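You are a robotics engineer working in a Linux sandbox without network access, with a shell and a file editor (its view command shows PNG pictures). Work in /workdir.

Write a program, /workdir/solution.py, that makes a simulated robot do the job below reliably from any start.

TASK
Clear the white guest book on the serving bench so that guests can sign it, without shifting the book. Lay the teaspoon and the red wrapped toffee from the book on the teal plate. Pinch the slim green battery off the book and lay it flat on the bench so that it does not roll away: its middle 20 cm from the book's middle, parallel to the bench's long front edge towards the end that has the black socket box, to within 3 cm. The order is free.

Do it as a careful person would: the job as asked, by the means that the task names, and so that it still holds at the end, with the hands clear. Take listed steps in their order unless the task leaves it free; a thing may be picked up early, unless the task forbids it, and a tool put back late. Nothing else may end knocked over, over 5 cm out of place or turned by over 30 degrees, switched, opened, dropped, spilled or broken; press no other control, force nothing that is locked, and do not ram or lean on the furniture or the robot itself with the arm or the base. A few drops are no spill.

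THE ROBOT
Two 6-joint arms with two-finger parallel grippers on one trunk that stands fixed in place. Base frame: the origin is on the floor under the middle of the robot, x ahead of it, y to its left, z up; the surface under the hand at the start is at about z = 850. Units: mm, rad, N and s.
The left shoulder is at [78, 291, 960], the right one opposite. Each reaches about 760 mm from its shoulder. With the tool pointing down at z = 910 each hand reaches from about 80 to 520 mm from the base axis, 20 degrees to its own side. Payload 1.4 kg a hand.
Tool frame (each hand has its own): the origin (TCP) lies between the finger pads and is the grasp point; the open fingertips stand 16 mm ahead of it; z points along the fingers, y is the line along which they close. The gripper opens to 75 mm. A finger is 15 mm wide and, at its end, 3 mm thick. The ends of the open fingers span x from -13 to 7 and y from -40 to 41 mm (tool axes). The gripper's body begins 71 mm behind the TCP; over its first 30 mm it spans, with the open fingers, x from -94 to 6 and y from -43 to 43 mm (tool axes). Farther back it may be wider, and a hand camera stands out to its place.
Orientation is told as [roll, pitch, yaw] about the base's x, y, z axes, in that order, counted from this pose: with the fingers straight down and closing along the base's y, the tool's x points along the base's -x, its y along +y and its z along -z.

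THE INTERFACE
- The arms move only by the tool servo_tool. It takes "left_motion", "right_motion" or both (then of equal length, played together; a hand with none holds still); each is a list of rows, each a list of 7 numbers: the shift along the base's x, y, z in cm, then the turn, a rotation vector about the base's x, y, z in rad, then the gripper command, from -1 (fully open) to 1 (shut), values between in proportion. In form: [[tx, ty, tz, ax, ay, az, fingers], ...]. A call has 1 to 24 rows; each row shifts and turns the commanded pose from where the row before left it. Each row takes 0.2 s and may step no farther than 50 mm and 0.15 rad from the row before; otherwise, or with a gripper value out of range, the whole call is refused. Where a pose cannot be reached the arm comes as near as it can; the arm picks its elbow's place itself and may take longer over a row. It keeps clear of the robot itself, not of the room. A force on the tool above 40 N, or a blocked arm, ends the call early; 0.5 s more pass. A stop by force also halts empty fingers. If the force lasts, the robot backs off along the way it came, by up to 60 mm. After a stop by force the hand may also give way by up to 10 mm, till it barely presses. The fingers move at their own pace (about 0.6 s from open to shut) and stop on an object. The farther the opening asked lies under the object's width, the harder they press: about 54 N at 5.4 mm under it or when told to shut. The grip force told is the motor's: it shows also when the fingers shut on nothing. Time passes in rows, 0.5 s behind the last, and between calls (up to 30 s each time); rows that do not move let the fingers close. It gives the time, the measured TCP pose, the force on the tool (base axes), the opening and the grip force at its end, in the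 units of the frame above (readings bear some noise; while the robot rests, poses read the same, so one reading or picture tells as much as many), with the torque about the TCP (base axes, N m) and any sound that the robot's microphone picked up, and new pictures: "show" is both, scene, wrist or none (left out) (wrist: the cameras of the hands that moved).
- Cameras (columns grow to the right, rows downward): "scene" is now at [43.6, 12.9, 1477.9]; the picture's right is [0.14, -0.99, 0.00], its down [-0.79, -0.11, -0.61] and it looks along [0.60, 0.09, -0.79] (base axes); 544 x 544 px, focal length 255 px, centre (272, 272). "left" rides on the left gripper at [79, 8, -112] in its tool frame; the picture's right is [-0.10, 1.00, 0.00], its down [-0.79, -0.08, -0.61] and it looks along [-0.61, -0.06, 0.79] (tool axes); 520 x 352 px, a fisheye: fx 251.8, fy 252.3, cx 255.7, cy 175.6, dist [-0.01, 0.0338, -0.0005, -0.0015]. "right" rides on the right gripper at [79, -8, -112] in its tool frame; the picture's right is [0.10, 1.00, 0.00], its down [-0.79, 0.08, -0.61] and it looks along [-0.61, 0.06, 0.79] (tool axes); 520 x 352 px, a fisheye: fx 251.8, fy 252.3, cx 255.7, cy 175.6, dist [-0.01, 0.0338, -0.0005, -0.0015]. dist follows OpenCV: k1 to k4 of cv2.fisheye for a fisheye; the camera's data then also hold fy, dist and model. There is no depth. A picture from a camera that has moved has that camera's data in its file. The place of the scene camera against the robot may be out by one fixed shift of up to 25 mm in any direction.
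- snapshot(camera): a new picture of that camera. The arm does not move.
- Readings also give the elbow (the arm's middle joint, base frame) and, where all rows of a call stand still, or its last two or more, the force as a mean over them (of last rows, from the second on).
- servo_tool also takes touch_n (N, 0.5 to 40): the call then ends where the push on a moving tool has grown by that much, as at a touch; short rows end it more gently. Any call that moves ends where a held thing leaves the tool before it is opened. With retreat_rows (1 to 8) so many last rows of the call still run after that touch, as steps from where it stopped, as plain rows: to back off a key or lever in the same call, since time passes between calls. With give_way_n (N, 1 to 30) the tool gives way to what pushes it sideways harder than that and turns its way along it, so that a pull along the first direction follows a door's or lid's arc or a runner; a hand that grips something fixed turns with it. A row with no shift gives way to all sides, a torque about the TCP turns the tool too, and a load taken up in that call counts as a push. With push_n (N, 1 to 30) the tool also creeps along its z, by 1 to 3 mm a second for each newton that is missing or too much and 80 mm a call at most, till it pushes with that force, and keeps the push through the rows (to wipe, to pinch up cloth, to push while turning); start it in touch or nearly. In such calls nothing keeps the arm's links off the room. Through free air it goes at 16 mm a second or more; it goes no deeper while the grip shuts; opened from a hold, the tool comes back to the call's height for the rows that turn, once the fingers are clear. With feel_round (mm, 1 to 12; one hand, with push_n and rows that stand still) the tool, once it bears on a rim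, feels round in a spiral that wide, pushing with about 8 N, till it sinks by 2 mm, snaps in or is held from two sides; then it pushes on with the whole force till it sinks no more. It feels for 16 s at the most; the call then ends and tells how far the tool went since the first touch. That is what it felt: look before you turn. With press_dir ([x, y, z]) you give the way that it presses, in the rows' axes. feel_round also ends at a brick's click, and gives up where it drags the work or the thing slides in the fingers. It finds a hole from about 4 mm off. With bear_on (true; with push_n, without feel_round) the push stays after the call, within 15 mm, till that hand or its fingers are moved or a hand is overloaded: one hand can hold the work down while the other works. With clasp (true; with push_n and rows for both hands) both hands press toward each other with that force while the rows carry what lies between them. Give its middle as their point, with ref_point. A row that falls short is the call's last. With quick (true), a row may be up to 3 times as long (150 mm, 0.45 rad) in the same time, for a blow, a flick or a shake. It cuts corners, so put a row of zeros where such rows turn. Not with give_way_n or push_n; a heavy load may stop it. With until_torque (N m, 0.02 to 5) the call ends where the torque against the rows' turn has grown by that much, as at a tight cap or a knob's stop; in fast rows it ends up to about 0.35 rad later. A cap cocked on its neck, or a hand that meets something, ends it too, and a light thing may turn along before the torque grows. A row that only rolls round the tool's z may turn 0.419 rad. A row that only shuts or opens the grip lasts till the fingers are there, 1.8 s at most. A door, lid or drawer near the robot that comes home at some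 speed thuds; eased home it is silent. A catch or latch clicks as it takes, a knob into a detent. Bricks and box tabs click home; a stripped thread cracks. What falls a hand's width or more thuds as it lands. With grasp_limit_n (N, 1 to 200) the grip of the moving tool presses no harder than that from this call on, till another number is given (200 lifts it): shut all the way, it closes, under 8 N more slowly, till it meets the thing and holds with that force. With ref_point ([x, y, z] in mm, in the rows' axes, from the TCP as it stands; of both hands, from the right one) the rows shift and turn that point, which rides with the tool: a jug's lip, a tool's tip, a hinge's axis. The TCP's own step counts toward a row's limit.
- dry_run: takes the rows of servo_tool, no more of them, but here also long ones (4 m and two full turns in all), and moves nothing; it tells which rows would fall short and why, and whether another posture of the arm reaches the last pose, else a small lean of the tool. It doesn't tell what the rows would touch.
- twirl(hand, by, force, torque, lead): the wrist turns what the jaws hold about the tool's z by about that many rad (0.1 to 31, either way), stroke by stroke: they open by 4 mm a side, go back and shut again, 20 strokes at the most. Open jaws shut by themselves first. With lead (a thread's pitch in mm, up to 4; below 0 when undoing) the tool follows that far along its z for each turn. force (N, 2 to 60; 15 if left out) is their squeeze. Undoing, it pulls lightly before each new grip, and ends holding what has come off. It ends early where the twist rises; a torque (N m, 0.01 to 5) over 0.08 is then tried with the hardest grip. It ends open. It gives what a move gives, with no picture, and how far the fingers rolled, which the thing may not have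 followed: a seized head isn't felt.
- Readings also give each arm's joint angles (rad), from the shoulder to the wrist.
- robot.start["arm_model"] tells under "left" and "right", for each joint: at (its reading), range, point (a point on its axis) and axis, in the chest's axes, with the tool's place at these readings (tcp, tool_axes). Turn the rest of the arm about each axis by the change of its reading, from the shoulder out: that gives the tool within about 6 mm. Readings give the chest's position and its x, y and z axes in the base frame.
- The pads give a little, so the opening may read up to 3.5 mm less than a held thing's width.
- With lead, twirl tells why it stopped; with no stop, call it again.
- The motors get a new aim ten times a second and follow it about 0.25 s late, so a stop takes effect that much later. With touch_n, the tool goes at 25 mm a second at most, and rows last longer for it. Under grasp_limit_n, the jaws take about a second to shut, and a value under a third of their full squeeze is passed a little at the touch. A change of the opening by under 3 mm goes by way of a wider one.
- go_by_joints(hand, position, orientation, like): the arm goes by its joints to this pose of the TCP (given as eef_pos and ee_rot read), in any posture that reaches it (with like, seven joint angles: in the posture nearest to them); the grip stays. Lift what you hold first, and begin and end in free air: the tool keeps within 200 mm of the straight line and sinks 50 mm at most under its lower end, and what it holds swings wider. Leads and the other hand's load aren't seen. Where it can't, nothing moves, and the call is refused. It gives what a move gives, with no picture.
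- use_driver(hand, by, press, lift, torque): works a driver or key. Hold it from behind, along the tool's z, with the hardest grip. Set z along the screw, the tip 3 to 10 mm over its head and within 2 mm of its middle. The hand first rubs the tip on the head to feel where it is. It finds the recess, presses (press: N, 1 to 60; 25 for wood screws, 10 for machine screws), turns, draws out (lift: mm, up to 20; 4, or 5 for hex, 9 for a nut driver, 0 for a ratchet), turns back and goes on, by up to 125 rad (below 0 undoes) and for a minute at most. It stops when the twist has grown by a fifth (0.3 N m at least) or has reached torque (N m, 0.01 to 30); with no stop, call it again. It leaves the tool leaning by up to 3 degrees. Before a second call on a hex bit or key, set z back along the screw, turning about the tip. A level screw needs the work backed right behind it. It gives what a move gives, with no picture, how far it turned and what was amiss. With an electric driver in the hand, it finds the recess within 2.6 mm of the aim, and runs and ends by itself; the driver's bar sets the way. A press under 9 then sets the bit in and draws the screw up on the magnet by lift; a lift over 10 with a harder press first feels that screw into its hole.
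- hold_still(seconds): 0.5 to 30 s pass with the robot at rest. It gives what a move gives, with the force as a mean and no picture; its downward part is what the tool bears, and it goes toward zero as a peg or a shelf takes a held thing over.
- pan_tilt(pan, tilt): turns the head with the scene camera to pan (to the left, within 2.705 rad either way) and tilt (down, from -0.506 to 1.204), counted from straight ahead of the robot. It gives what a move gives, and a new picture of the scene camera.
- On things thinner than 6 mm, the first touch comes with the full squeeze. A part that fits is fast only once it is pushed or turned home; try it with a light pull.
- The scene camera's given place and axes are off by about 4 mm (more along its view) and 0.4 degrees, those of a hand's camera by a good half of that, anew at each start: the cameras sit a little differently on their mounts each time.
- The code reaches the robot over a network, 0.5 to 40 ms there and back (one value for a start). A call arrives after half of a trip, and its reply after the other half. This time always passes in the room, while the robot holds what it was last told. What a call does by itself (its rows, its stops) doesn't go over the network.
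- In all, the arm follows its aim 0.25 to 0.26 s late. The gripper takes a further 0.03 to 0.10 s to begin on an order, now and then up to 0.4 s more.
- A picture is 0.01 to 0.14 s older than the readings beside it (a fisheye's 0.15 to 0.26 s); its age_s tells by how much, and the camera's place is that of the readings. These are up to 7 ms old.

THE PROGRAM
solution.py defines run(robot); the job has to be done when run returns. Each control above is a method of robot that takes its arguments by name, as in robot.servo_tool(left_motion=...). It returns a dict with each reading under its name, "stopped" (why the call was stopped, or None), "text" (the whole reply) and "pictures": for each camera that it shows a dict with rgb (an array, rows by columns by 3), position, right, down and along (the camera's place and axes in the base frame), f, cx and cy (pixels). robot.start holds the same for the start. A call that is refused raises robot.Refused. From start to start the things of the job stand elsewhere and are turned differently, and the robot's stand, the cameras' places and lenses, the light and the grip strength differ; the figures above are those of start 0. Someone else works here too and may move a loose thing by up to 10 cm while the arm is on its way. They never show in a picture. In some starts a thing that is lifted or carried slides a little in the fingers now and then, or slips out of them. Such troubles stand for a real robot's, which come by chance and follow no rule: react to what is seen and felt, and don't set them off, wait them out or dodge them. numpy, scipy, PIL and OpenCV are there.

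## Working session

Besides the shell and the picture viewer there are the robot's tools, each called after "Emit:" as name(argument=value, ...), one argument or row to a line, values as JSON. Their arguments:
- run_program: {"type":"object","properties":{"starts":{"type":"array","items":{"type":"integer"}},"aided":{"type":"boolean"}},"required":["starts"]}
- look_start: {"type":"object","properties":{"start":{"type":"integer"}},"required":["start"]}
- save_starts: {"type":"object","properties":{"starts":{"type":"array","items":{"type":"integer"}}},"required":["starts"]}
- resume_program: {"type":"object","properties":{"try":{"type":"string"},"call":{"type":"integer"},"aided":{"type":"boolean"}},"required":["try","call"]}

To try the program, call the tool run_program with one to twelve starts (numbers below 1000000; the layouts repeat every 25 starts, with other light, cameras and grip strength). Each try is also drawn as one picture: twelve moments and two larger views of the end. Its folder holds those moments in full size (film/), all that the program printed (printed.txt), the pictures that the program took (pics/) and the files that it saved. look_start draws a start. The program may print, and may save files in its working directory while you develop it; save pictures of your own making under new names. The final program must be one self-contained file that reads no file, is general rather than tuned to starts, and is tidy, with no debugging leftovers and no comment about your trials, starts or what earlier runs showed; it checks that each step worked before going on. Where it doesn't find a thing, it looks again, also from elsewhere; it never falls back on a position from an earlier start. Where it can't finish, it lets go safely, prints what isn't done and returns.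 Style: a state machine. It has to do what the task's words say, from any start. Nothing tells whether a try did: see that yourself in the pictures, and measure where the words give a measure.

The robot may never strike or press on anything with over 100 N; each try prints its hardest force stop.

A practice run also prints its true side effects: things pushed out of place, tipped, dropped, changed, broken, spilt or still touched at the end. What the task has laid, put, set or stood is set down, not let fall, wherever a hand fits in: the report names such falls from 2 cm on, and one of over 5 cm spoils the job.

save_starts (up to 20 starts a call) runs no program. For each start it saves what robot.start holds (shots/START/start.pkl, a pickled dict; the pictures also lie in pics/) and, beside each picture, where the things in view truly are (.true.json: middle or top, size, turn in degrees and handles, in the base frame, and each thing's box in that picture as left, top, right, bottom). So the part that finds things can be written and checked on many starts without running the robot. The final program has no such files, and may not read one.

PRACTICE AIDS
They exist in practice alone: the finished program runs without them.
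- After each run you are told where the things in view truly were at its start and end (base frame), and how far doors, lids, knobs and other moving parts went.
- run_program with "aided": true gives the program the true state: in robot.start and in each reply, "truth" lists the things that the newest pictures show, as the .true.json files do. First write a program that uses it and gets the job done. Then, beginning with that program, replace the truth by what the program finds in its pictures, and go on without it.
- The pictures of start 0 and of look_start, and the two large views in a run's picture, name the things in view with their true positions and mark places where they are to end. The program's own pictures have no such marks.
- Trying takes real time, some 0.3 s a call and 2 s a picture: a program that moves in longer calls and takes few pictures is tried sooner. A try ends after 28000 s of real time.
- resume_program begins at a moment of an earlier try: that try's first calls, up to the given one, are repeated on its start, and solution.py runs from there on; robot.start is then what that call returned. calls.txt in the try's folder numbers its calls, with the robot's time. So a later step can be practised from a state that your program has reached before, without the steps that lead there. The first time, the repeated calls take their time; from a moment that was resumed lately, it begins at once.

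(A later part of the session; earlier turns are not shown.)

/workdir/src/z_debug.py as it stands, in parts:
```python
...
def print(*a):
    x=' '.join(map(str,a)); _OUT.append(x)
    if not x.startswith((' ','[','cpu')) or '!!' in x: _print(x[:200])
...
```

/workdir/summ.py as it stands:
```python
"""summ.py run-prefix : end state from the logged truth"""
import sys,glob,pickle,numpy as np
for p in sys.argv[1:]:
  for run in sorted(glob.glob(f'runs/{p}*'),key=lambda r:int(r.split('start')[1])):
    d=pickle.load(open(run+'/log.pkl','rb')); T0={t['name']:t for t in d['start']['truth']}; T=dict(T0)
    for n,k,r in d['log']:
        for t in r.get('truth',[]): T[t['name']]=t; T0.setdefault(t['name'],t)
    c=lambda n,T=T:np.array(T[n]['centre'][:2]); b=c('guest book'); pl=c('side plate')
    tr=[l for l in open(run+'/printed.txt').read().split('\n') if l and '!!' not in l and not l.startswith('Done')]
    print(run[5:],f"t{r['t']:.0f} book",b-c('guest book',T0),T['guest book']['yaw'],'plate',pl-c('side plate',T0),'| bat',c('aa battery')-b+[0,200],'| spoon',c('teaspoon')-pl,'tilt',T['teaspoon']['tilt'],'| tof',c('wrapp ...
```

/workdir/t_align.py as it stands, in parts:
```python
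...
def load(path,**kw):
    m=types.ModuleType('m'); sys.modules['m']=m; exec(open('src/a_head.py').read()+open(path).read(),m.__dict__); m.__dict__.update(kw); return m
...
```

Emit:
run_program(
  starts=[9,14,15,16,17,19,20,21,22,23,24],
  aided=true,
)

```text
start 9: the program ran to its end; ended at 163 s after 111 calls; force stops 0; side effects: none; picture: runs/018_start9/film.png
truly, at the start (base frame, mm): teaspoon middle [556.0, 15.0, 868.0], turned 0.0 degrees; side plate middle [520.0, 189.0, 860.0], turned -17.0 degrees; wrapped toffee middle [556.0, -40.0, 867.0], turned 0.0 degrees; aa battery middle [556.0, -115.0, 868.0], turned 0.0 degrees; serving bench left end top [560.0, -50.0, 850.0], turned 0.0 degrees; guest book middle [556.0, -55.0, 855.0], turned 0.0 degrees
truly, at the end (base frame, mm): teaspoon middle [528.0, 188.0, 863.0], turned -1.0 degrees; side plate middle [520.0, 189.0, 860.0], turned -17.0 degrees; wrapped toffee middle [500.0, 227.0, 862.0], turned -2.0 degrees; aa battery middle [560.0, -258.0, 857.0], turned 1.0 degrees; serving bench left end top [560.0, -50.0, 850.0], turned 0.0 degrees
truly, parts that move: top serving bench drawer slides from 0 (shut) to 638 (open) mm: 0 at the start, 0 to 0 on the way, 0 at the end; white lantern door turns from 0 (shut) to 120 (open) degrees: 0 at the start, 0 to 0 on the way, 0 at the end; kitchen scale tare button slides from 0 (shut) to 2 (open) mm: -0 at the start, -0 to -0 on the way, -0 at the end; white lantern carry ring turns from 0 (shut) to 95 (open) degrees: 0 at the start, 0 to 0 on the way, 0 at the end; left serving bench door turns from 0 (shut) to 108 (open) degrees: 0 at the start, 0 to 0 on the way, 0 at the end
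Done: the book is clear and all things are in place.

start 14: the program ran to its end; ended at 168 s after 122 calls; force stops 0; side effects: none; picture: runs/018_start14/film.png
truly, at the start (base frame, mm): teaspoon middle [525.0, 51.0, 868.0], turned 0.0 degrees; side plate middle [476.0, 251.0, 860.0], turned -151.0 degrees; wrapped toffee middle [525.0, -4.0, 867.0], turned 0.0 degrees; aa battery middle [525.0, -79.0, 868.0], turned 0.0 degrees; serving bench left end top [510.0, 0.0, 850.0], turned 0.0 degrees; guest book middle [525.0, -19.0, 855.0], turned 0.0 degrees
truly, at the end (base frame, mm): teaspoon middle [483.0, 253.0, 863.0], turned 0.0 degrees; side plate middle [476.0, 251.0, 860.0], turned -151.0 degrees; wrapped toffee middle [480.0, 205.0, 862.0], turned 0.0 degrees; aa battery middle [530.0, -222.0, 857.0], turned 1.0 degrees; serving bench left end top [510.0, 0.0, 850.0], turned 0.0 degrees; tea bag middle [665.0, -515.0, 853.0]; tea bag middle [675.0, -440.0, 853.0]; kitchen scale tare button middle [674.0, 290.0, 869.0], slid to -0.0 (shut 0.0, open 2.0)
truly, parts that move: top serving bench drawer slides from 0 (shut) to 638 (open) mm: 0 at the start, 0 to 0 on the way, 0 at the end; white lantern door turns from 0 (shut) to 120 (open) degrees: 0 at the start, 0 to 0 on the way, 0 at the end; kitchen scale tare button slides from 0 (shut) to 2 (open) mm: -0 at the start, -0 to -0 on the way, -0 at the end; white lantern carry ring turns from 0 (shut) to 95 (open) degrees: 0 at the start, 0 to 0 on the way, 0 at the end; left serving bench door turns from 0 (shut) to 108 (open) degrees: 0 at the start, 0 to 0 on the way, 0 at the end
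Done: the book is clear and all things are in place.

start 15: the program ran to its end; ended at 176 s after 124 calls; force stops 0; side effects: none; picture: runs/018_start15/film.png
truly, at the start (base frame, mm): teaspoon middle [535.0, 137.0, 868.0], turned 0.0 degrees; side plate middle [518.0, 299.0, 860.0], turned -96.0 degrees; wrapped toffee middle [535.0, 82.0, 867.0], turned 0.0 degrees; aa battery middle [535.0, 7.0, 868.0], turned 0.0 degrees; serving bench left end top [510.0, 50.0, 850.0], turned 0.0 degrees; tea bag middle [675.0, -390.0, 853.0]; tea bag middle [665.0, -465.0, 853.0]; guest book middle [535.0, 67.0, 855.0], turned 0.0 degrees; top serving bench drawer middle [657.0, -250.0, 660.0], slid to 0.0 (shut 0.0, open 638.0); mug middle [730.0, -540.0, 897.0], turned -110.0 degrees; milk jug middle [830.0, -380.0, 900.0], turned -100.0 degrees
truly, at the end (base frame, mm): teaspoon middle [525.0, 299.0, 863.0], turned 1.0 degrees; side plate middle [518.0, 298.0, 860.0], turned -96.0 degrees; wrapped toffee middle [521.0, 253.0, 862.0], turned -5.0 degrees; aa battery middle [542.0, -128.0, 857.0], turned -2.0 degrees; serving bench left end top [510.0, 50.0, 850.0], turned 0.0 degrees; tea bag middle [665.0, -465.0, 853.0]; tea bag middle [675.0, -390.0, 853.0]; kitchen scale tare button middle [674.0, 340.0, 869.0], slid to -0.0 (shut 0.0, open 2.0)
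truly, parts that move: top serving bench drawer slides from 0 (shut) to 638 (open) mm: 0 at the start, 0 to 0 on the way, 0 at the end; kitchen scale tare button slides from 0 (shut) to 2 (open) mm: -0 at the start, -0 to -0 on the way, -0 at the end; white lantern door turns from 0 (shut) to 120 (open) degrees: 0 at the start, 0 to 0 on the way, 0 at the end; white lantern carry ring turns from 0 (shut) to 95 (open) degrees: 0 at the start, 0 to 0 on the way, 0 at the end; left serving bench door turns from 0 (shut) to 108 (open) degrees: 0 at the start, 0 to 0 on the way, 0 at the end
Done: the book is clear and all things are in place.

start 16: the program ran to its end; ended at 167 s after 118 calls; force stops 0; side effects: teaspoon doesn't lie flat; picture: runs/018_start16/film.png
truly, at the start (base frame, mm): teaspoon middle [459.0, 104.0, 868.0], turned 0.0 degrees; side plate middle [432.0, 258.0, 860.0], turned 177.0 degrees; wrapped toffee middle [459.0, 49.0, 867.0], turned 0.0 degrees; aa battery middle [459.0, -26.0, 868.0], turned 0.0 degrees; serving bench left end top [460.0, 50.0, 850.0], turned 0.0 degrees; tea bag middle [625.0, -390.0, 853.0]; tea bag middle [615.0, -465.0, 853.0]; top serving bench drawer middle [607.0, -250.0, 660.0], slid to 0.0 (shut 0.0, open 638.0); guest book middle [459.0, 34.0, 855.0], turned 0.0 degrees; mug middle [680.0, -540.0, 897.0], turned -110.0 degrees; milk jug middle [780.0, -380.0, 900.0], turned -100.0 degrees; sugar bowl middle [800.0, -230.0, 878.0], turned 0.0 degrees; mug middle [660.0, -670.0, 897.0], turned -60.0 degrees; kitchen scale tare button middle [624.0, 340.0, 869.0], slid to -0.0 (shut 0.0, open 2.0)
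truly, at the end (base frame, mm): teaspoon middle [440.0, 257.0, 863.0], turned 2.0 degrees; side plate middle [432.0, 256.0, 860.0], turned 178.0 degrees; wrapped toffee middle [434.0, 211.0, 862.0], turned 1.0 degrees; aa battery middle [465.0, -166.0, 857.0], turned 0.0 degrees; serving bench left end top [460.0, 50.0, 850.0], turned 0.0 degrees; tea bag middle [615.0, -465.0, 853.0]; tea bag middle [625.0, -390.0, 853.0]; kitchen scale tare button middle [624.0, 340.0, 869.0], slid to -0.0 (shut 0.0, open 2.0); mug middle [680.0, -540.0, 897.0], turned -110.0 degrees; mug middle [660.0, -670.0, 897.0], turned -60.0 degrees; kitchen scale middle [710.0, 395.0, 859.0], turned -90.0 degrees
truly, parts that move: top serving bench drawer slides from 0 (shut) to 638 (open) mm: 0 at the start, 0 to 0 on the way, 0 at the end; kitchen scale tare button slides from 0 (shut) to 2 (open) mm: -0 at the start, -0 to -0 on the way, -0 at the end; white lantern door turns from 0 (shut) to 120 (open) degrees: 0 at the start, 0 to 0 on the way, 0 at the end; white lantern carry ring turns from 0 (shut) to 95 (open) degrees: 0 at the start, 0 to 0 on the way, 0 at the end; left serving bench door turns from 0 (shut) to 108 (open) degrees: 0 at the start, 0 to 0 on the way, 0 at the end
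Done: the book is clear and all things are in place.

start 17: the program ran to its end; ended at 218 s after 144 calls; force stops 0; side effects: none; picture: runs/018_start17/film.png
truly, at the start (base frame, mm): teaspoon middle [564.0, 50.0, 868.0], turned 0.0 degrees; side plate middle [548.0, 222.0, 860.0], turned 84.0 degrees; wrapped toffee middle [564.0, -5.0, 867.0], turned 0.0 degrees; aa battery middle [564.0, -80.0, 868.0], turned 0.0 degrees; serving bench left end top [560.0, 0.0, 850.0], turned 0.0 degrees; guest book middle [564.0, -20.0, 855.0], turned 0.0 degrees
truly, at the end (base frame, mm): teaspoon middle [555.0, 220.0, 863.0], turned -8.0 degrees; side plate middle [548.0, 222.0, 860.0], turned 84.0 degrees; wrapped toffee middle [549.0, 267.0, 862.0], turned -1.0 degrees; aa battery middle [564.0, -224.0, 857.0], turned 1.0 degrees; serving bench left end top [560.0, 0.0, 850.0], turned 0.0 degrees
truly, parts that move: top serving bench drawer slides from 0 (shut) to 638 (open) mm: 0 at the start, 0 to 0 on the way, 0 at the end; white lantern door turns from 0 (shut) to 120 (open) degrees: 0 at the start, 0 to 0 on the way, 0 at the end; kitchen scale tare button slides from 0 (shut) to 2 (open) mm: -0 at the start, -0 to -0 on the way, -0 at the end; white lantern carry ring turns from 0 (shut) to 95 (open) degrees: 0 at the start, 0 to 0 on the way, 0 at the end; left serving bench door turns from 0 (shut) to 108 (open) degrees: 0 at the start, 0 to 0 on the way, 0 at the end
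straddle: something is in the fingers' way
Done: the book is clear and all things are in place.

start 19: the program ran to its end; ended at 155 s after 107 calls; force stops 0; side effects: teaspoon doesn't lie flat; picture: runs/018_start19/film.png
truly, at the start (base frame, mm): teaspoon middle [512.0, 95.0, 868.0], turned 0.0 degrees; side plate middle [520.0, 240.0, 860.0], turned 0.0 degrees; wrapped toffee middle [512.0, 40.0, 867.0], turned 0.0 degrees; aa battery middle [512.0, -35.0, 868.0], turned 0.0 degrees; serving bench left end top [510.0, 0.0, 850.0], turned 0.0 degrees; tea bag middle [675.0, -440.0, 853.0]; guest book middle [512.0, 25.0, 855.0], turned 0.0 degrees; tea bag middle [665.0, -515.0, 853.0]; top serving bench drawer middle [657.0, -300.0, 660.0], slid to 0.0 (shut 0.0, open 638.0); kitchen scale tare button middle [674.0, 290.0, 869.0], slid to -0.0 (shut 0.0, open 2.0); mug middle [730.0, -590.0, 897.0], turned -110.0 degrees
truly, at the end (base frame, mm): teaspoon middle [528.0, 235.0, 863.0], turned 0.0 degrees; side plate middle [520.0, 237.0, 860.0], turned 1.0 degrees; wrapped toffee middle [523.0, 192.0, 862.0], turned 0.0 degrees; aa battery middle [516.0, -178.0, 857.0], turned 0.0 degrees; serving bench left end top [510.0, 0.0, 850.0], turned 0.0 degrees; tea bag middle [665.0, -515.0, 853.0]; tea bag middle [675.0, -440.0, 853.0]; kitchen scale tare button middle [674.0, 290.0, 869.0], slid to -0.0 (shut 0.0, open 2.0)
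truly, parts that move: top serving bench drawer slides from 0 (shut) to 638 (open) mm: 0 at the start, 0 to 0 on the way, 0 at the end; kitchen scale tare button slides from 0 (shut) to 2 (open) mm: -0 at the start, -0 to -0 on the way, -0 at the end; white lantern door turns from 0 (shut) to 120 (open) degrees: 0 at the start, 0 to 0 on the way, 0 at the end; white lantern carry ring turns from 0 (shut) to 95 (open) degrees: 0 at the start, 0 to 0 on the way, 0 at the end; left serving bench door turns from 0 (shut) to 108 (open) degrees: 0 at the start, 0 to 0 on the way, 0 at the end
Done: the book is clear and all things are in place.

start 20: the program ran to its end; ended at 154 s after 106 calls; force stops 0; side effects: none; picture: runs/018_start20/film.png
truly, at the start (base frame, mm): teaspoon middle [586.0, 12.0, 868.0], turned 0.0 degrees; side plate middle [537.0, 209.0, 860.0], turned 137.0 degrees; wrapped toffee middle [586.0, -43.0, 867.0], turned 0.0 degrees; aa battery middle [586.0, -118.0, 868.0], turned 0.0 degrees; serving bench left end top [560.0, -50.0, 850.0], turned 0.0 degrees; guest book middle [586.0, -58.0, 855.0], turned 0.0 degrees
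truly, at the end (base frame, mm): teaspoon middle [548.0, 210.0, 864.0], turned 0.0 degrees; side plate middle [537.0, 209.0, 860.0], turned 137.0 degrees; wrapped toffee middle [545.0, 161.0, 862.0], turned -2.0 degrees; aa battery middle [587.0, -272.0, 857.0], turned 0.0 degrees; serving bench left end top [560.0, -50.0, 850.0], turned 0.0 degrees
truly, parts that move: top serving bench drawer slides from 0 (shut) to 638 (open) mm: 0 at the start, 0 to 0 on the way, 0 at the end; white lantern door turns from 0 (shut) to 120 (open) degrees: 0 at the start, 0 to 0 on the way, 0 at the end; kitchen scale tare button slides from 0 (shut) to 2 (open) mm: -0 at the start, -0 to -0 on the way, -0 at the end; white lantern carry ring turns from 0 (shut) to 95 (open) degrees: 0 at the start, 0 to 0 on the way, 0 at the end; left serving bench door turns from 0 (shut) to 108 (open) degrees: 0 at the start, 0 to 0 on the way, 0 at the end
Done: the book is clear and all things are in place.

start 21: the program ran to its end; ended at 183 s after 127 calls; force stops 0; side effects: none; picture: runs/018_start21/film.png
truly, at the start (base frame, mm): teaspoon middle [564.0, 91.0, 868.0], turned 0.0 degrees; side plate middle [549.0, 260.0, 860.0], turned 73.0 degrees; wrapped toffee middle [564.0, 36.0, 867.0], turned 0.0 degrees; aa battery middle [564.0, -39.0, 868.0], turned 0.0 degrees; serving bench left end top [560.0, 0.0, 850.0], turned 0.0 degrees; guest book middle [564.0, 21.0, 855.0], turned 0.0 degrees
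truly, at the end (base frame, mm): teaspoon middle [555.0, 260.0, 863.0], turned -1.0 degrees; side plate middle [549.0, 260.0, 860.0], turned 73.0 degrees; wrapped toffee middle [551.0, 213.0, 862.0], turned -1.0 degrees; aa battery middle [567.0, -177.0, 857.0], turned 0.0 degrees; serving bench left end top [560.0, 0.0, 850.0], turned 0.0 degrees
truly, parts that move: white lantern door turns from 0 (shut) to 120 (open) degrees: 0 at the start, 0 to 0 on the way, 0 at the end; top serving bench drawer slides from 0 (shut) to 638 (open) mm: 0 at the start, 0 to 0 on the way, 0 at the end; white lantern carry ring turns from 0 (shut) to 95 (open) degrees: 0 at the start, 0 to 0 on the way, 0 at the end; kitchen scale tare button slides from 0 (shut) to 2 (open) mm: -0 at the start, -0 to -0 on the way, -0 at the end; left serving bench door turns from 0 (shut) to 108 (open) degrees: 0 at the start, 0 to 0 on the way, 0 at the end
straddle: the fingers don't get round the teaspoon
Done: the book is clear and all things are in place.

start 22: the program ran to its end; ended at 152 s after 104 calls; force stops 0; side effects: none; picture: runs/018_start22/film.png
truly, at the start (base frame, mm): teaspoon middle [556.0, -3.0, 868.0], turned 0.0 degrees; side plate middle [524.0, 201.0, 860.0], turned 130.0 degrees; wrapped toffee middle [556.0, -58.0, 867.0], turned 0.0 degrees; aa battery middle [556.0, -133.0, 868.0], turned 0.0 degrees; serving bench left end top [560.0, -50.0, 850.0], turned 0.0 degrees; guest book middle [556.0, -73.0, 855.0], turned 0.0 degrees
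truly, at the end (base frame, mm): teaspoon middle [531.0, 202.0, 863.0], turned 0.0 degrees; side plate middle [524.0, 201.0, 860.0], turned 130.0 degrees; wrapped toffee middle [528.0, 155.0, 862.0], turned -1.0 degrees; aa battery middle [560.0, -280.0, 857.0], turned -1.0 degrees; serving bench left end top [560.0, -50.0, 850.0], turned 0.0 degrees
truly, parts that move: top serving bench drawer slides from 0 (shut) to 638 (open) mm: 0 at the start, 0 to 0 on the way, 0 at the end; white lantern door turns from 0 (shut) to 120 (open) degrees: 0 at the start, 0 to 0 on the way, 0 at the end; kitchen scale tare button slides from 0 (shut) to 2 (open) mm: -0 at the start, -0 to -0 on the way, -0 at the end; white lantern carry ring turns from 0 (shut) to 95 (open) degrees: 0 at the start, 0 to 0 on the way, 0 at the end; left serving bench door turns from 0 (shut) to 108 (open) degrees: 0 at the start, 0 to 0 on the way, 0 at the end
Done: the book is clear and all things are in place.

start 23: the program ran to its end; ended at 151 s after 105 calls; force stops 0; side effects: none; picture: runs/018_start23/film.png
truly, at the start (base frame, mm): teaspoon middle [455.0, -9.0, 868.0], turned 0.0 degrees; side plate middle [402.0, 209.0, 860.0], turned -178.0 degrees; wrapped toffee middle [455.0, -64.0, 867.0], turned 0.0 degrees; aa battery middle [455.0, -139.0, 868.0], turned 0.0 degrees; serving bench left end top [460.0, -50.0, 850.0], turned 0.0 degrees; guest book middle [455.0, -79.0, 855.0], turned 0.0 degrees; kitchen scale tare button middle [624.0, 240.0, 869.0], slid to -0.0 (shut 0.0, open 2.0); kitchen scale middle [710.0, 295.0, 859.0], turned -90.0 degrees
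truly, at the end (base frame, mm): teaspoon middle [408.0, 211.0, 863.0], turned -1.0 degrees; side plate middle [402.0, 211.0, 860.0], turned -178.0 degrees; wrapped toffee middle [405.0, 258.0, 862.0], turned -1.0 degrees; aa battery middle [461.0, -281.0, 857.0], turned 1.0 degrees; serving bench left end top [460.0, -50.0, 850.0], turned 0.0 degrees; tea bag middle [625.0, -490.0, 853.0]; tea bag middle [615.0, -565.0, 853.0]; kitchen scale tare button middle [624.0, 240.0, 869.0], slid to -0.0 (shut 0.0, open 2.0); mug middle [680.0, -640.0, 897.0], turned -110.0 degrees; guest book middle [455.0, -79.0, 855.0], turned 0.0 degrees
truly, parts that move: kitchen scale tare button slides from 0 (shut) to 2 (open) mm: -0 at the start, -0 to -0 on the way, -0 at the end; top serving bench drawer slides from 0 (shut) to 638 (open) mm: 0 at the start, 0 to 0 on the way, 0 at the end; white lantern door turns from 0 (shut) to 120 (open) degrees: 0 at the start, 0 to 0 on the way, 0 at the end; white lantern carry ring turns from 0 (shut) to 95 (open) degrees: 0 at the start, 0 to 0 on the way, 0 at the end; left serving bench door turns from 0 (shut) to 108 (open) degrees: 0 at the start, 0 to 0 on the way, 0 at the end
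Done: the book is clear and all things are in place.

start 24: the program ran to its end; ended at 159 s after 112 calls; force stops 0; side effects: none; picture: runs/018_start24/film.png
truly, at the start (base frame, mm): teaspoon middle [471.0, 35.0, 868.0], turned 0.0 degrees; side plate middle [470.0, 190.0, 860.0], turned 0.0 degrees; wrapped toffee middle [471.0, -20.0, 867.0], turned 0.0 degrees; aa battery middle [471.0, -95.0, 868.0], turned 0.0 degrees; serving bench left end top [460.0, -50.0, 850.0], turned 0.0 degrees; guest book middle [471.0, -35.0, 855.0], turned 0.0 degrees; kitchen scale tare button middle [624.0, 240.0, 869.0], slid to -0.0 (shut 0.0, open 2.0); kitchen scale middle [710.0, 295.0, 859.0], turned -90.0 degrees
truly, at the end (base frame, mm): teaspoon middle [478.0, 191.0, 863.0], turned -2.0 degrees; side plate middle [470.0, 190.0, 860.0], turned 0.0 degrees; wrapped toffee middle [471.0, 144.0, 862.0], turned -1.0 degrees; aa battery middle [477.0, -234.0, 857.0], turned 1.0 degrees; serving bench left end top [460.0, -50.0, 850.0], turned 0.0 degrees; tea bag middle [625.0, -490.0, 853.0]; tea bag middle [615.0, -565.0, 853.0]; kitchen scale tare button middle [624.0, 240.0, 869.0], slid to -0.0 (shut 0.0, open 2.0)
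truly, parts that move: kitchen scale tare button slides from 0 (shut) to 2 (open) mm: -0 at the start, -0 to -0 on the way, -0 at the end; white lantern door turns from 0 (shut) to 120 (open) degrees: 0 at the start, 0 to 0 on the way, 0 at the end; top serving bench drawer slides from 0 (shut) to 638 (open) mm: 0 at the start, 0 to 0 on the way, 0 at the end; white lantern carry ring turns from 0 (shut) to 95 (open) degrees: 0 at the start, 0 to 0 on the way, 0 at the end; left serving bench door turns from 0 (shut) to 108 (open) degrees: 0 at the start, 0 to 0 on the way, 0 at the end
Done: the book is clear and all things are in place.
```

```bash
cd /workdir && python3 summ.py 018 | cut -c1-210; cat > tr.py <<'EOF'
"""tr.py run name first last : truth of a thing and hand readings per call"""
import sys,pickle,numpy as np
d=pickle.load(open(f'runs/{sys.argv[1]}/log.pkl','rb')); side=sys.argv[5] if len(sys.argv)>5 else 'left'
for i,(n,k,r) in enumerate(d['log'],1):
    if int(sys.argv[3])<=i<=int(sys.argv[4]):
        T={t['name']:t for t in r.get('truth',[])}; t=T.get(sys.argv[2]); p=T.get('side plate')
        m=np.array(k.get(side+'_motion',[[0]*7]))
        print(i,r['t'],(m[:,:3].sum(0)*10).round(1),r[side+'_eef_pos'],np.degrees(r[side+'_ee_rot']).round(1),r[side+'_finger_gap'],r[side+'_wrist_force'],t and (t['centre'],t['yaw'],t['tilt']),p and p['centre'][:2])
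EOF
for s in 16 19; do awk '/plan teaspoon/{f=1} /plan toffee/{f=0} f' runs/018_start$s/trace.txt | grep -v -e shift -e ' move' | cut -c1-125; done
```

```text
018_start9 t163 book [1. 0.] 0.0 plate [0. 0.] | bat [ 3. -3.] | spoon [ 8. -1.] tilt 5 | tof [-20.  38.] tilt 0 []
018_start14 t168 book [0. 0.] 0.0 plate [0. 0.] | bat [ 5. -3.] | spoon [7. 2.] tilt 0 | tof [  4. -46.] tilt 0 []
018_start15 t176 book [0. 0.] 0.0 plate [ 0. -1.] | bat [7. 5.] | spoon [7. 1.] tilt 5 | tof [  3. -45.] tilt 0 []
018_start16 t167 book [0. 0.] 0.0 plate [ 0. -2.] | bat [6. 0.] | spoon [8. 1.] tilt 16 | tof [  2. -45.] tilt 0 []
018_start17 t218 book [0. 0.] 0.0 plate [0. 0.] | bat [ 0. -4.] | spoon [ 7. -2.] tilt 0 | tof [ 1. 45.] tilt 0 ["straddle: something is in the fingers' way"]
018_start19 t155 book [0. 0.] 0.0 plate [ 0. -3.] | bat [ 4. -3.] | spoon [ 8. -2.] tilt 16 | tof [  3. -45.] tilt 0 []
018_start20 t154 book [0. 0.] 0.0 plate [0. 0.] | bat [  1. -14.] | spoon [11.  1.] tilt 0 | tof [  8. -48.] tilt 0 []
018_start21 t183 book [0. 0.] 0.0 plate [0. 0.] | bat [3. 2.] | spoon [6. 0.] tilt 0 | tof [  2. -47.] tilt 0 ["straddle: the fingers don't get round the teaspoon"]
018_start22 t152 book [0. 0.] 0.0 plate [0. 0.] | bat [ 4. -7.] | spoon [7. 1.] tilt 5 | tof [  4. -46.] tilt 0 []
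018_start23 t151 book [0. 0.] 0.0 plate [0. 2.] | bat [ 6. -2.] | spoon [6. 0.] tilt 0 | tof [ 3. 47.] tilt 0 []
018_start24 t159 book [0. 0.] 0.0 plate [0. 0.] | bat [6. 1.] | spoon [8. 1.] tilt 5 | tof [  1. -46.] tilt 0 []
    plan teaspoon left along 10 aside 0 yaw 0.0 open 25.8 lift 0 tilt [25.0, 25.0] goal [433.9, 245.4] 0.0 cost 3.1
[58.0 #38] APPROACH
    look 41 [-7.4, -20.5, 6.8] [-4.3, -2.0, 4.3] plate [-26.6, 224.1] 63 37 off 1  
    sight tea [456.8, 104.0] -0.2 z861 s0.62 (true [459.0, 104.0, 868.0] 0 tilt 0) | tof [459.2, 49.1] -1.2 z861 s0.79 (true 
    plan teaspoon left along 10 aside 0 yaw 0.0 open 25.8 lift 0 tilt [25.0, 25.0] goal [434.2, 245.5] -0.2 cost 3.1
[65.4 #41] STRADDLE
    look 43 [-5.6, -18.4, 4.4] [-4.1, -2.3, 4.4] plate [-26.8, 224.1] 62 35 off 1  
    sight tea [458.8, 104.6] 0.1 z861 s0.60 (true [459.0, 104.0, 868.0] 0 tilt 0) | tof [458.7, 49.3] -1.2 z861 s0.80 (true [
      creep None err [1.0, -0.0, 1.5]
    look 48 [-5.3, -17.9, 4.3] [-4.1, -2.3, 4.5] plate [-26.9, 224.1] 58 35 off 3  
    sight tea [459.0, 104.1] -0.3 z861 s0.52 (true [459.0, 104.0, 868.0] 0 tilt 0) | tof [458.9, 49.3] -3.1 z861 s0.81 (true 
[73.5 #48] PINCH
    look 50 [-5.1, -17.8, 4.1] [-4.1, -2.2, 4.5] plate [-26.8, 224.1] 58 35 off 3  
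    sight tea [459.0, 104.1] -0.1 z861 s0.51 (true [459.0, 104.0, 868.0] 0 tilt 0) | tof [458.7, 49.2] -2.8 z861 s0.81 (true 
    look 52 [-4.9, -17.0, 4.1] [-4.1, -2.2, 4.5] plate [-27.0, 224.1] 58 35 off 3  
    sight tea [459.0, 104.1] -0.1 z861 s0.51 (true [459.0, 104.0, 868.0] 0 tilt 0) | tof [458.9, 49.2] -1.8 z861 s0.82 (true 
    look 54 [-4.7, -16.7, 4.0] [-4.1, -2.3, 4.6] plate [-27.0, 224.1] 59 35 off 2  
    sight tea [459.0, 104.1] -0.5 z861 s0.51 (true [459.0, 104.0, 868.0] 0 tilt 0) | tof [458.9, 49.3] -1.2 z861 s0.81 (true 
    look 56 [-4.6, -16.3, 4.3] [-4.1, -2.2, 4.6] plate [-26.9, 224.0] 58 35 off 3  
    sight tea [459.3, 104.1] -0.1 z861 s0.51 (true [459.0, 104.0, 868.0] 0 tilt 0) | tof [458.9, 49.3] -2.0 z861 s0.81 (true 
    look 58 [-4.6, -16.3, 4.3] [-4.0, -2.2, 4.6] plate [-26.9, 224.1] 59 35 off 2  
    sight tea [459.5, 104.1] -0.1 z861 s0.50 (true [459.0, 104.0, 868.0] 0 tilt 0) | tof [458.7, 49.3] -2.0 z861 s0.81 (true 
    look 60 [-4.7, -16.1, 4.3] [-4.1, -2.3, 4.7] plate [-26.9, 224.1] 58 35 off 3  
    sight tea [459.3, 104.1] 0.0 z861 s0.50 (true [459.0, 104.0, 868.0] 0 tilt 0) | tof [458.7, 49.3] -2.0 z861 s0.81 (true [
    look 62 [-4.8, -16.0, 4.2] [-4.1, -2.3, 4.7] plate [-27.1, 224.2] 59 35 off 3  
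    sight tea [459.5, 104.0] -0.1 z861 s0.49 (true [459.0, 104.0, 868.0] 0 tilt 0) | tof [458.7, 49.2] -1.4 z861 s0.81 (true 
      fingers 0.0 gap 4.5 25.7 [463.4, 89.4, 879.7]
[94.5 #63] CARRY
    look 66 [-4.0, -16.3, 5.4] [-3.0, -3.1, 4.6] plate [-26.3, 223.3] 58 48 off 0  
[100.0 #66] SET_DOWN
      touch True z-expected [1.7, 0.2, -0.5] [8.7, 6.6, 5.0, 3.6, 2.0, 0.1, -0.3, -0.7, -0.5]
[108.9 #77] RELEASE
      fingers 9.5 gap 9.1 0.1 [442.8, 244.2, 874.2]
      fingers 25.8 gap 25.9 0.0 [442.9, 244.5, 874.2]
[113.8 #80] SURVEY
    survey book [455.1, 21.1] edge 0.0 139.0 tea [439.2, 256.7] -0.2 z856 s0.00 (true [440.0, 259.0, 863.0] 1 tilt 15) | tof 
[120.0 #84] CHOOSE
    plan teaspoon left along 10 aside 0 yaw 0.0 open 25.8 lift 0 tilt [25.0, 25.0] goal [519.4, 233.8] 0.2 cost 2.9
[61.8 #40] APPROACH
    look 43 [-4.7, 2.6, -6.3] [-0.6, 4.2, 3.2] plate [6.7, 214.6] 61 49 off 2  
    sight tea [510.7, 95.5] -0.3 z861 s0.52 (true [512.0, 95.0, 868.0] 0 tilt 0) | tof [512.0, 40.0] -2.9 z861 s0.73 (true [5
    plan teaspoon left along 10 aside 0 yaw 0.0 open 25.8 lift 0 tilt [25.0, 25.0] goal [518.8, 234.1] -0.3 cost 2.9
[69.4 #43] STRADDLE
    look 45 [-4.3, 4.0, -8.7] [-0.8, 4.4, 3.2] plate [6.4, 214.8] 62 46 off 2  
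    sight tea [511.5, 95.7] -0.6 z861 s0.52 (true [512.0, 95.0, 868.0] 0 tilt 0) | tof [511.5, 40.0] -1.7 z861 s0.77 (true [5
      creep None err [-0.9, 0.1, -0.1]
    look 51 [-4.2, 3.6, -8.1] [-0.8, 4.4, 3.1] plate [6.4, 214.9] 62 44 off 2  
    sight tea [511.7, 95.4] 0.4 z861 s0.46 (true [512.0, 95.0, 868.0] 0 tilt 0) | tof [511.7, 40.3] -2.9 z861 s0.77 (true [51
[77.1 #51] PINCH
      fingers 0.0 gap 4.7 28.5 [512.1, 89.7, 881.7]
[81.3 #52] CARRY
    look 55 [-6.3, -5.3, -8.5] [-1.9, 4.3, 3.1] plate [7.6, 214.3] 54 48 off 0  
[86.8 #55] SET_DOWN
      touch True z-expected [2.0, -0.8, -1.6] [7.4, 5.6, 3.8, 0.6, 0.0, -1.3, -1.8, -2.0, -1.6]
[96.6 #67] RELEASE
      fingers 9.7 gap 9.2 0.1 [526.7, 232.8, 875.0]
      fingers 25.8 gap 25.3 0.0 [526.7, 232.8, 874.9]
[101.7 #70] SURVEY
    survey book [506.1, 19.4] edge 0.5 141.8 tea [526.8, 237.5] -0.3 z856 s0.00 (true [528.0, 240.0, 863.0] -1 tilt 0) | tof 
[108.4 #74] CHOOSE
```

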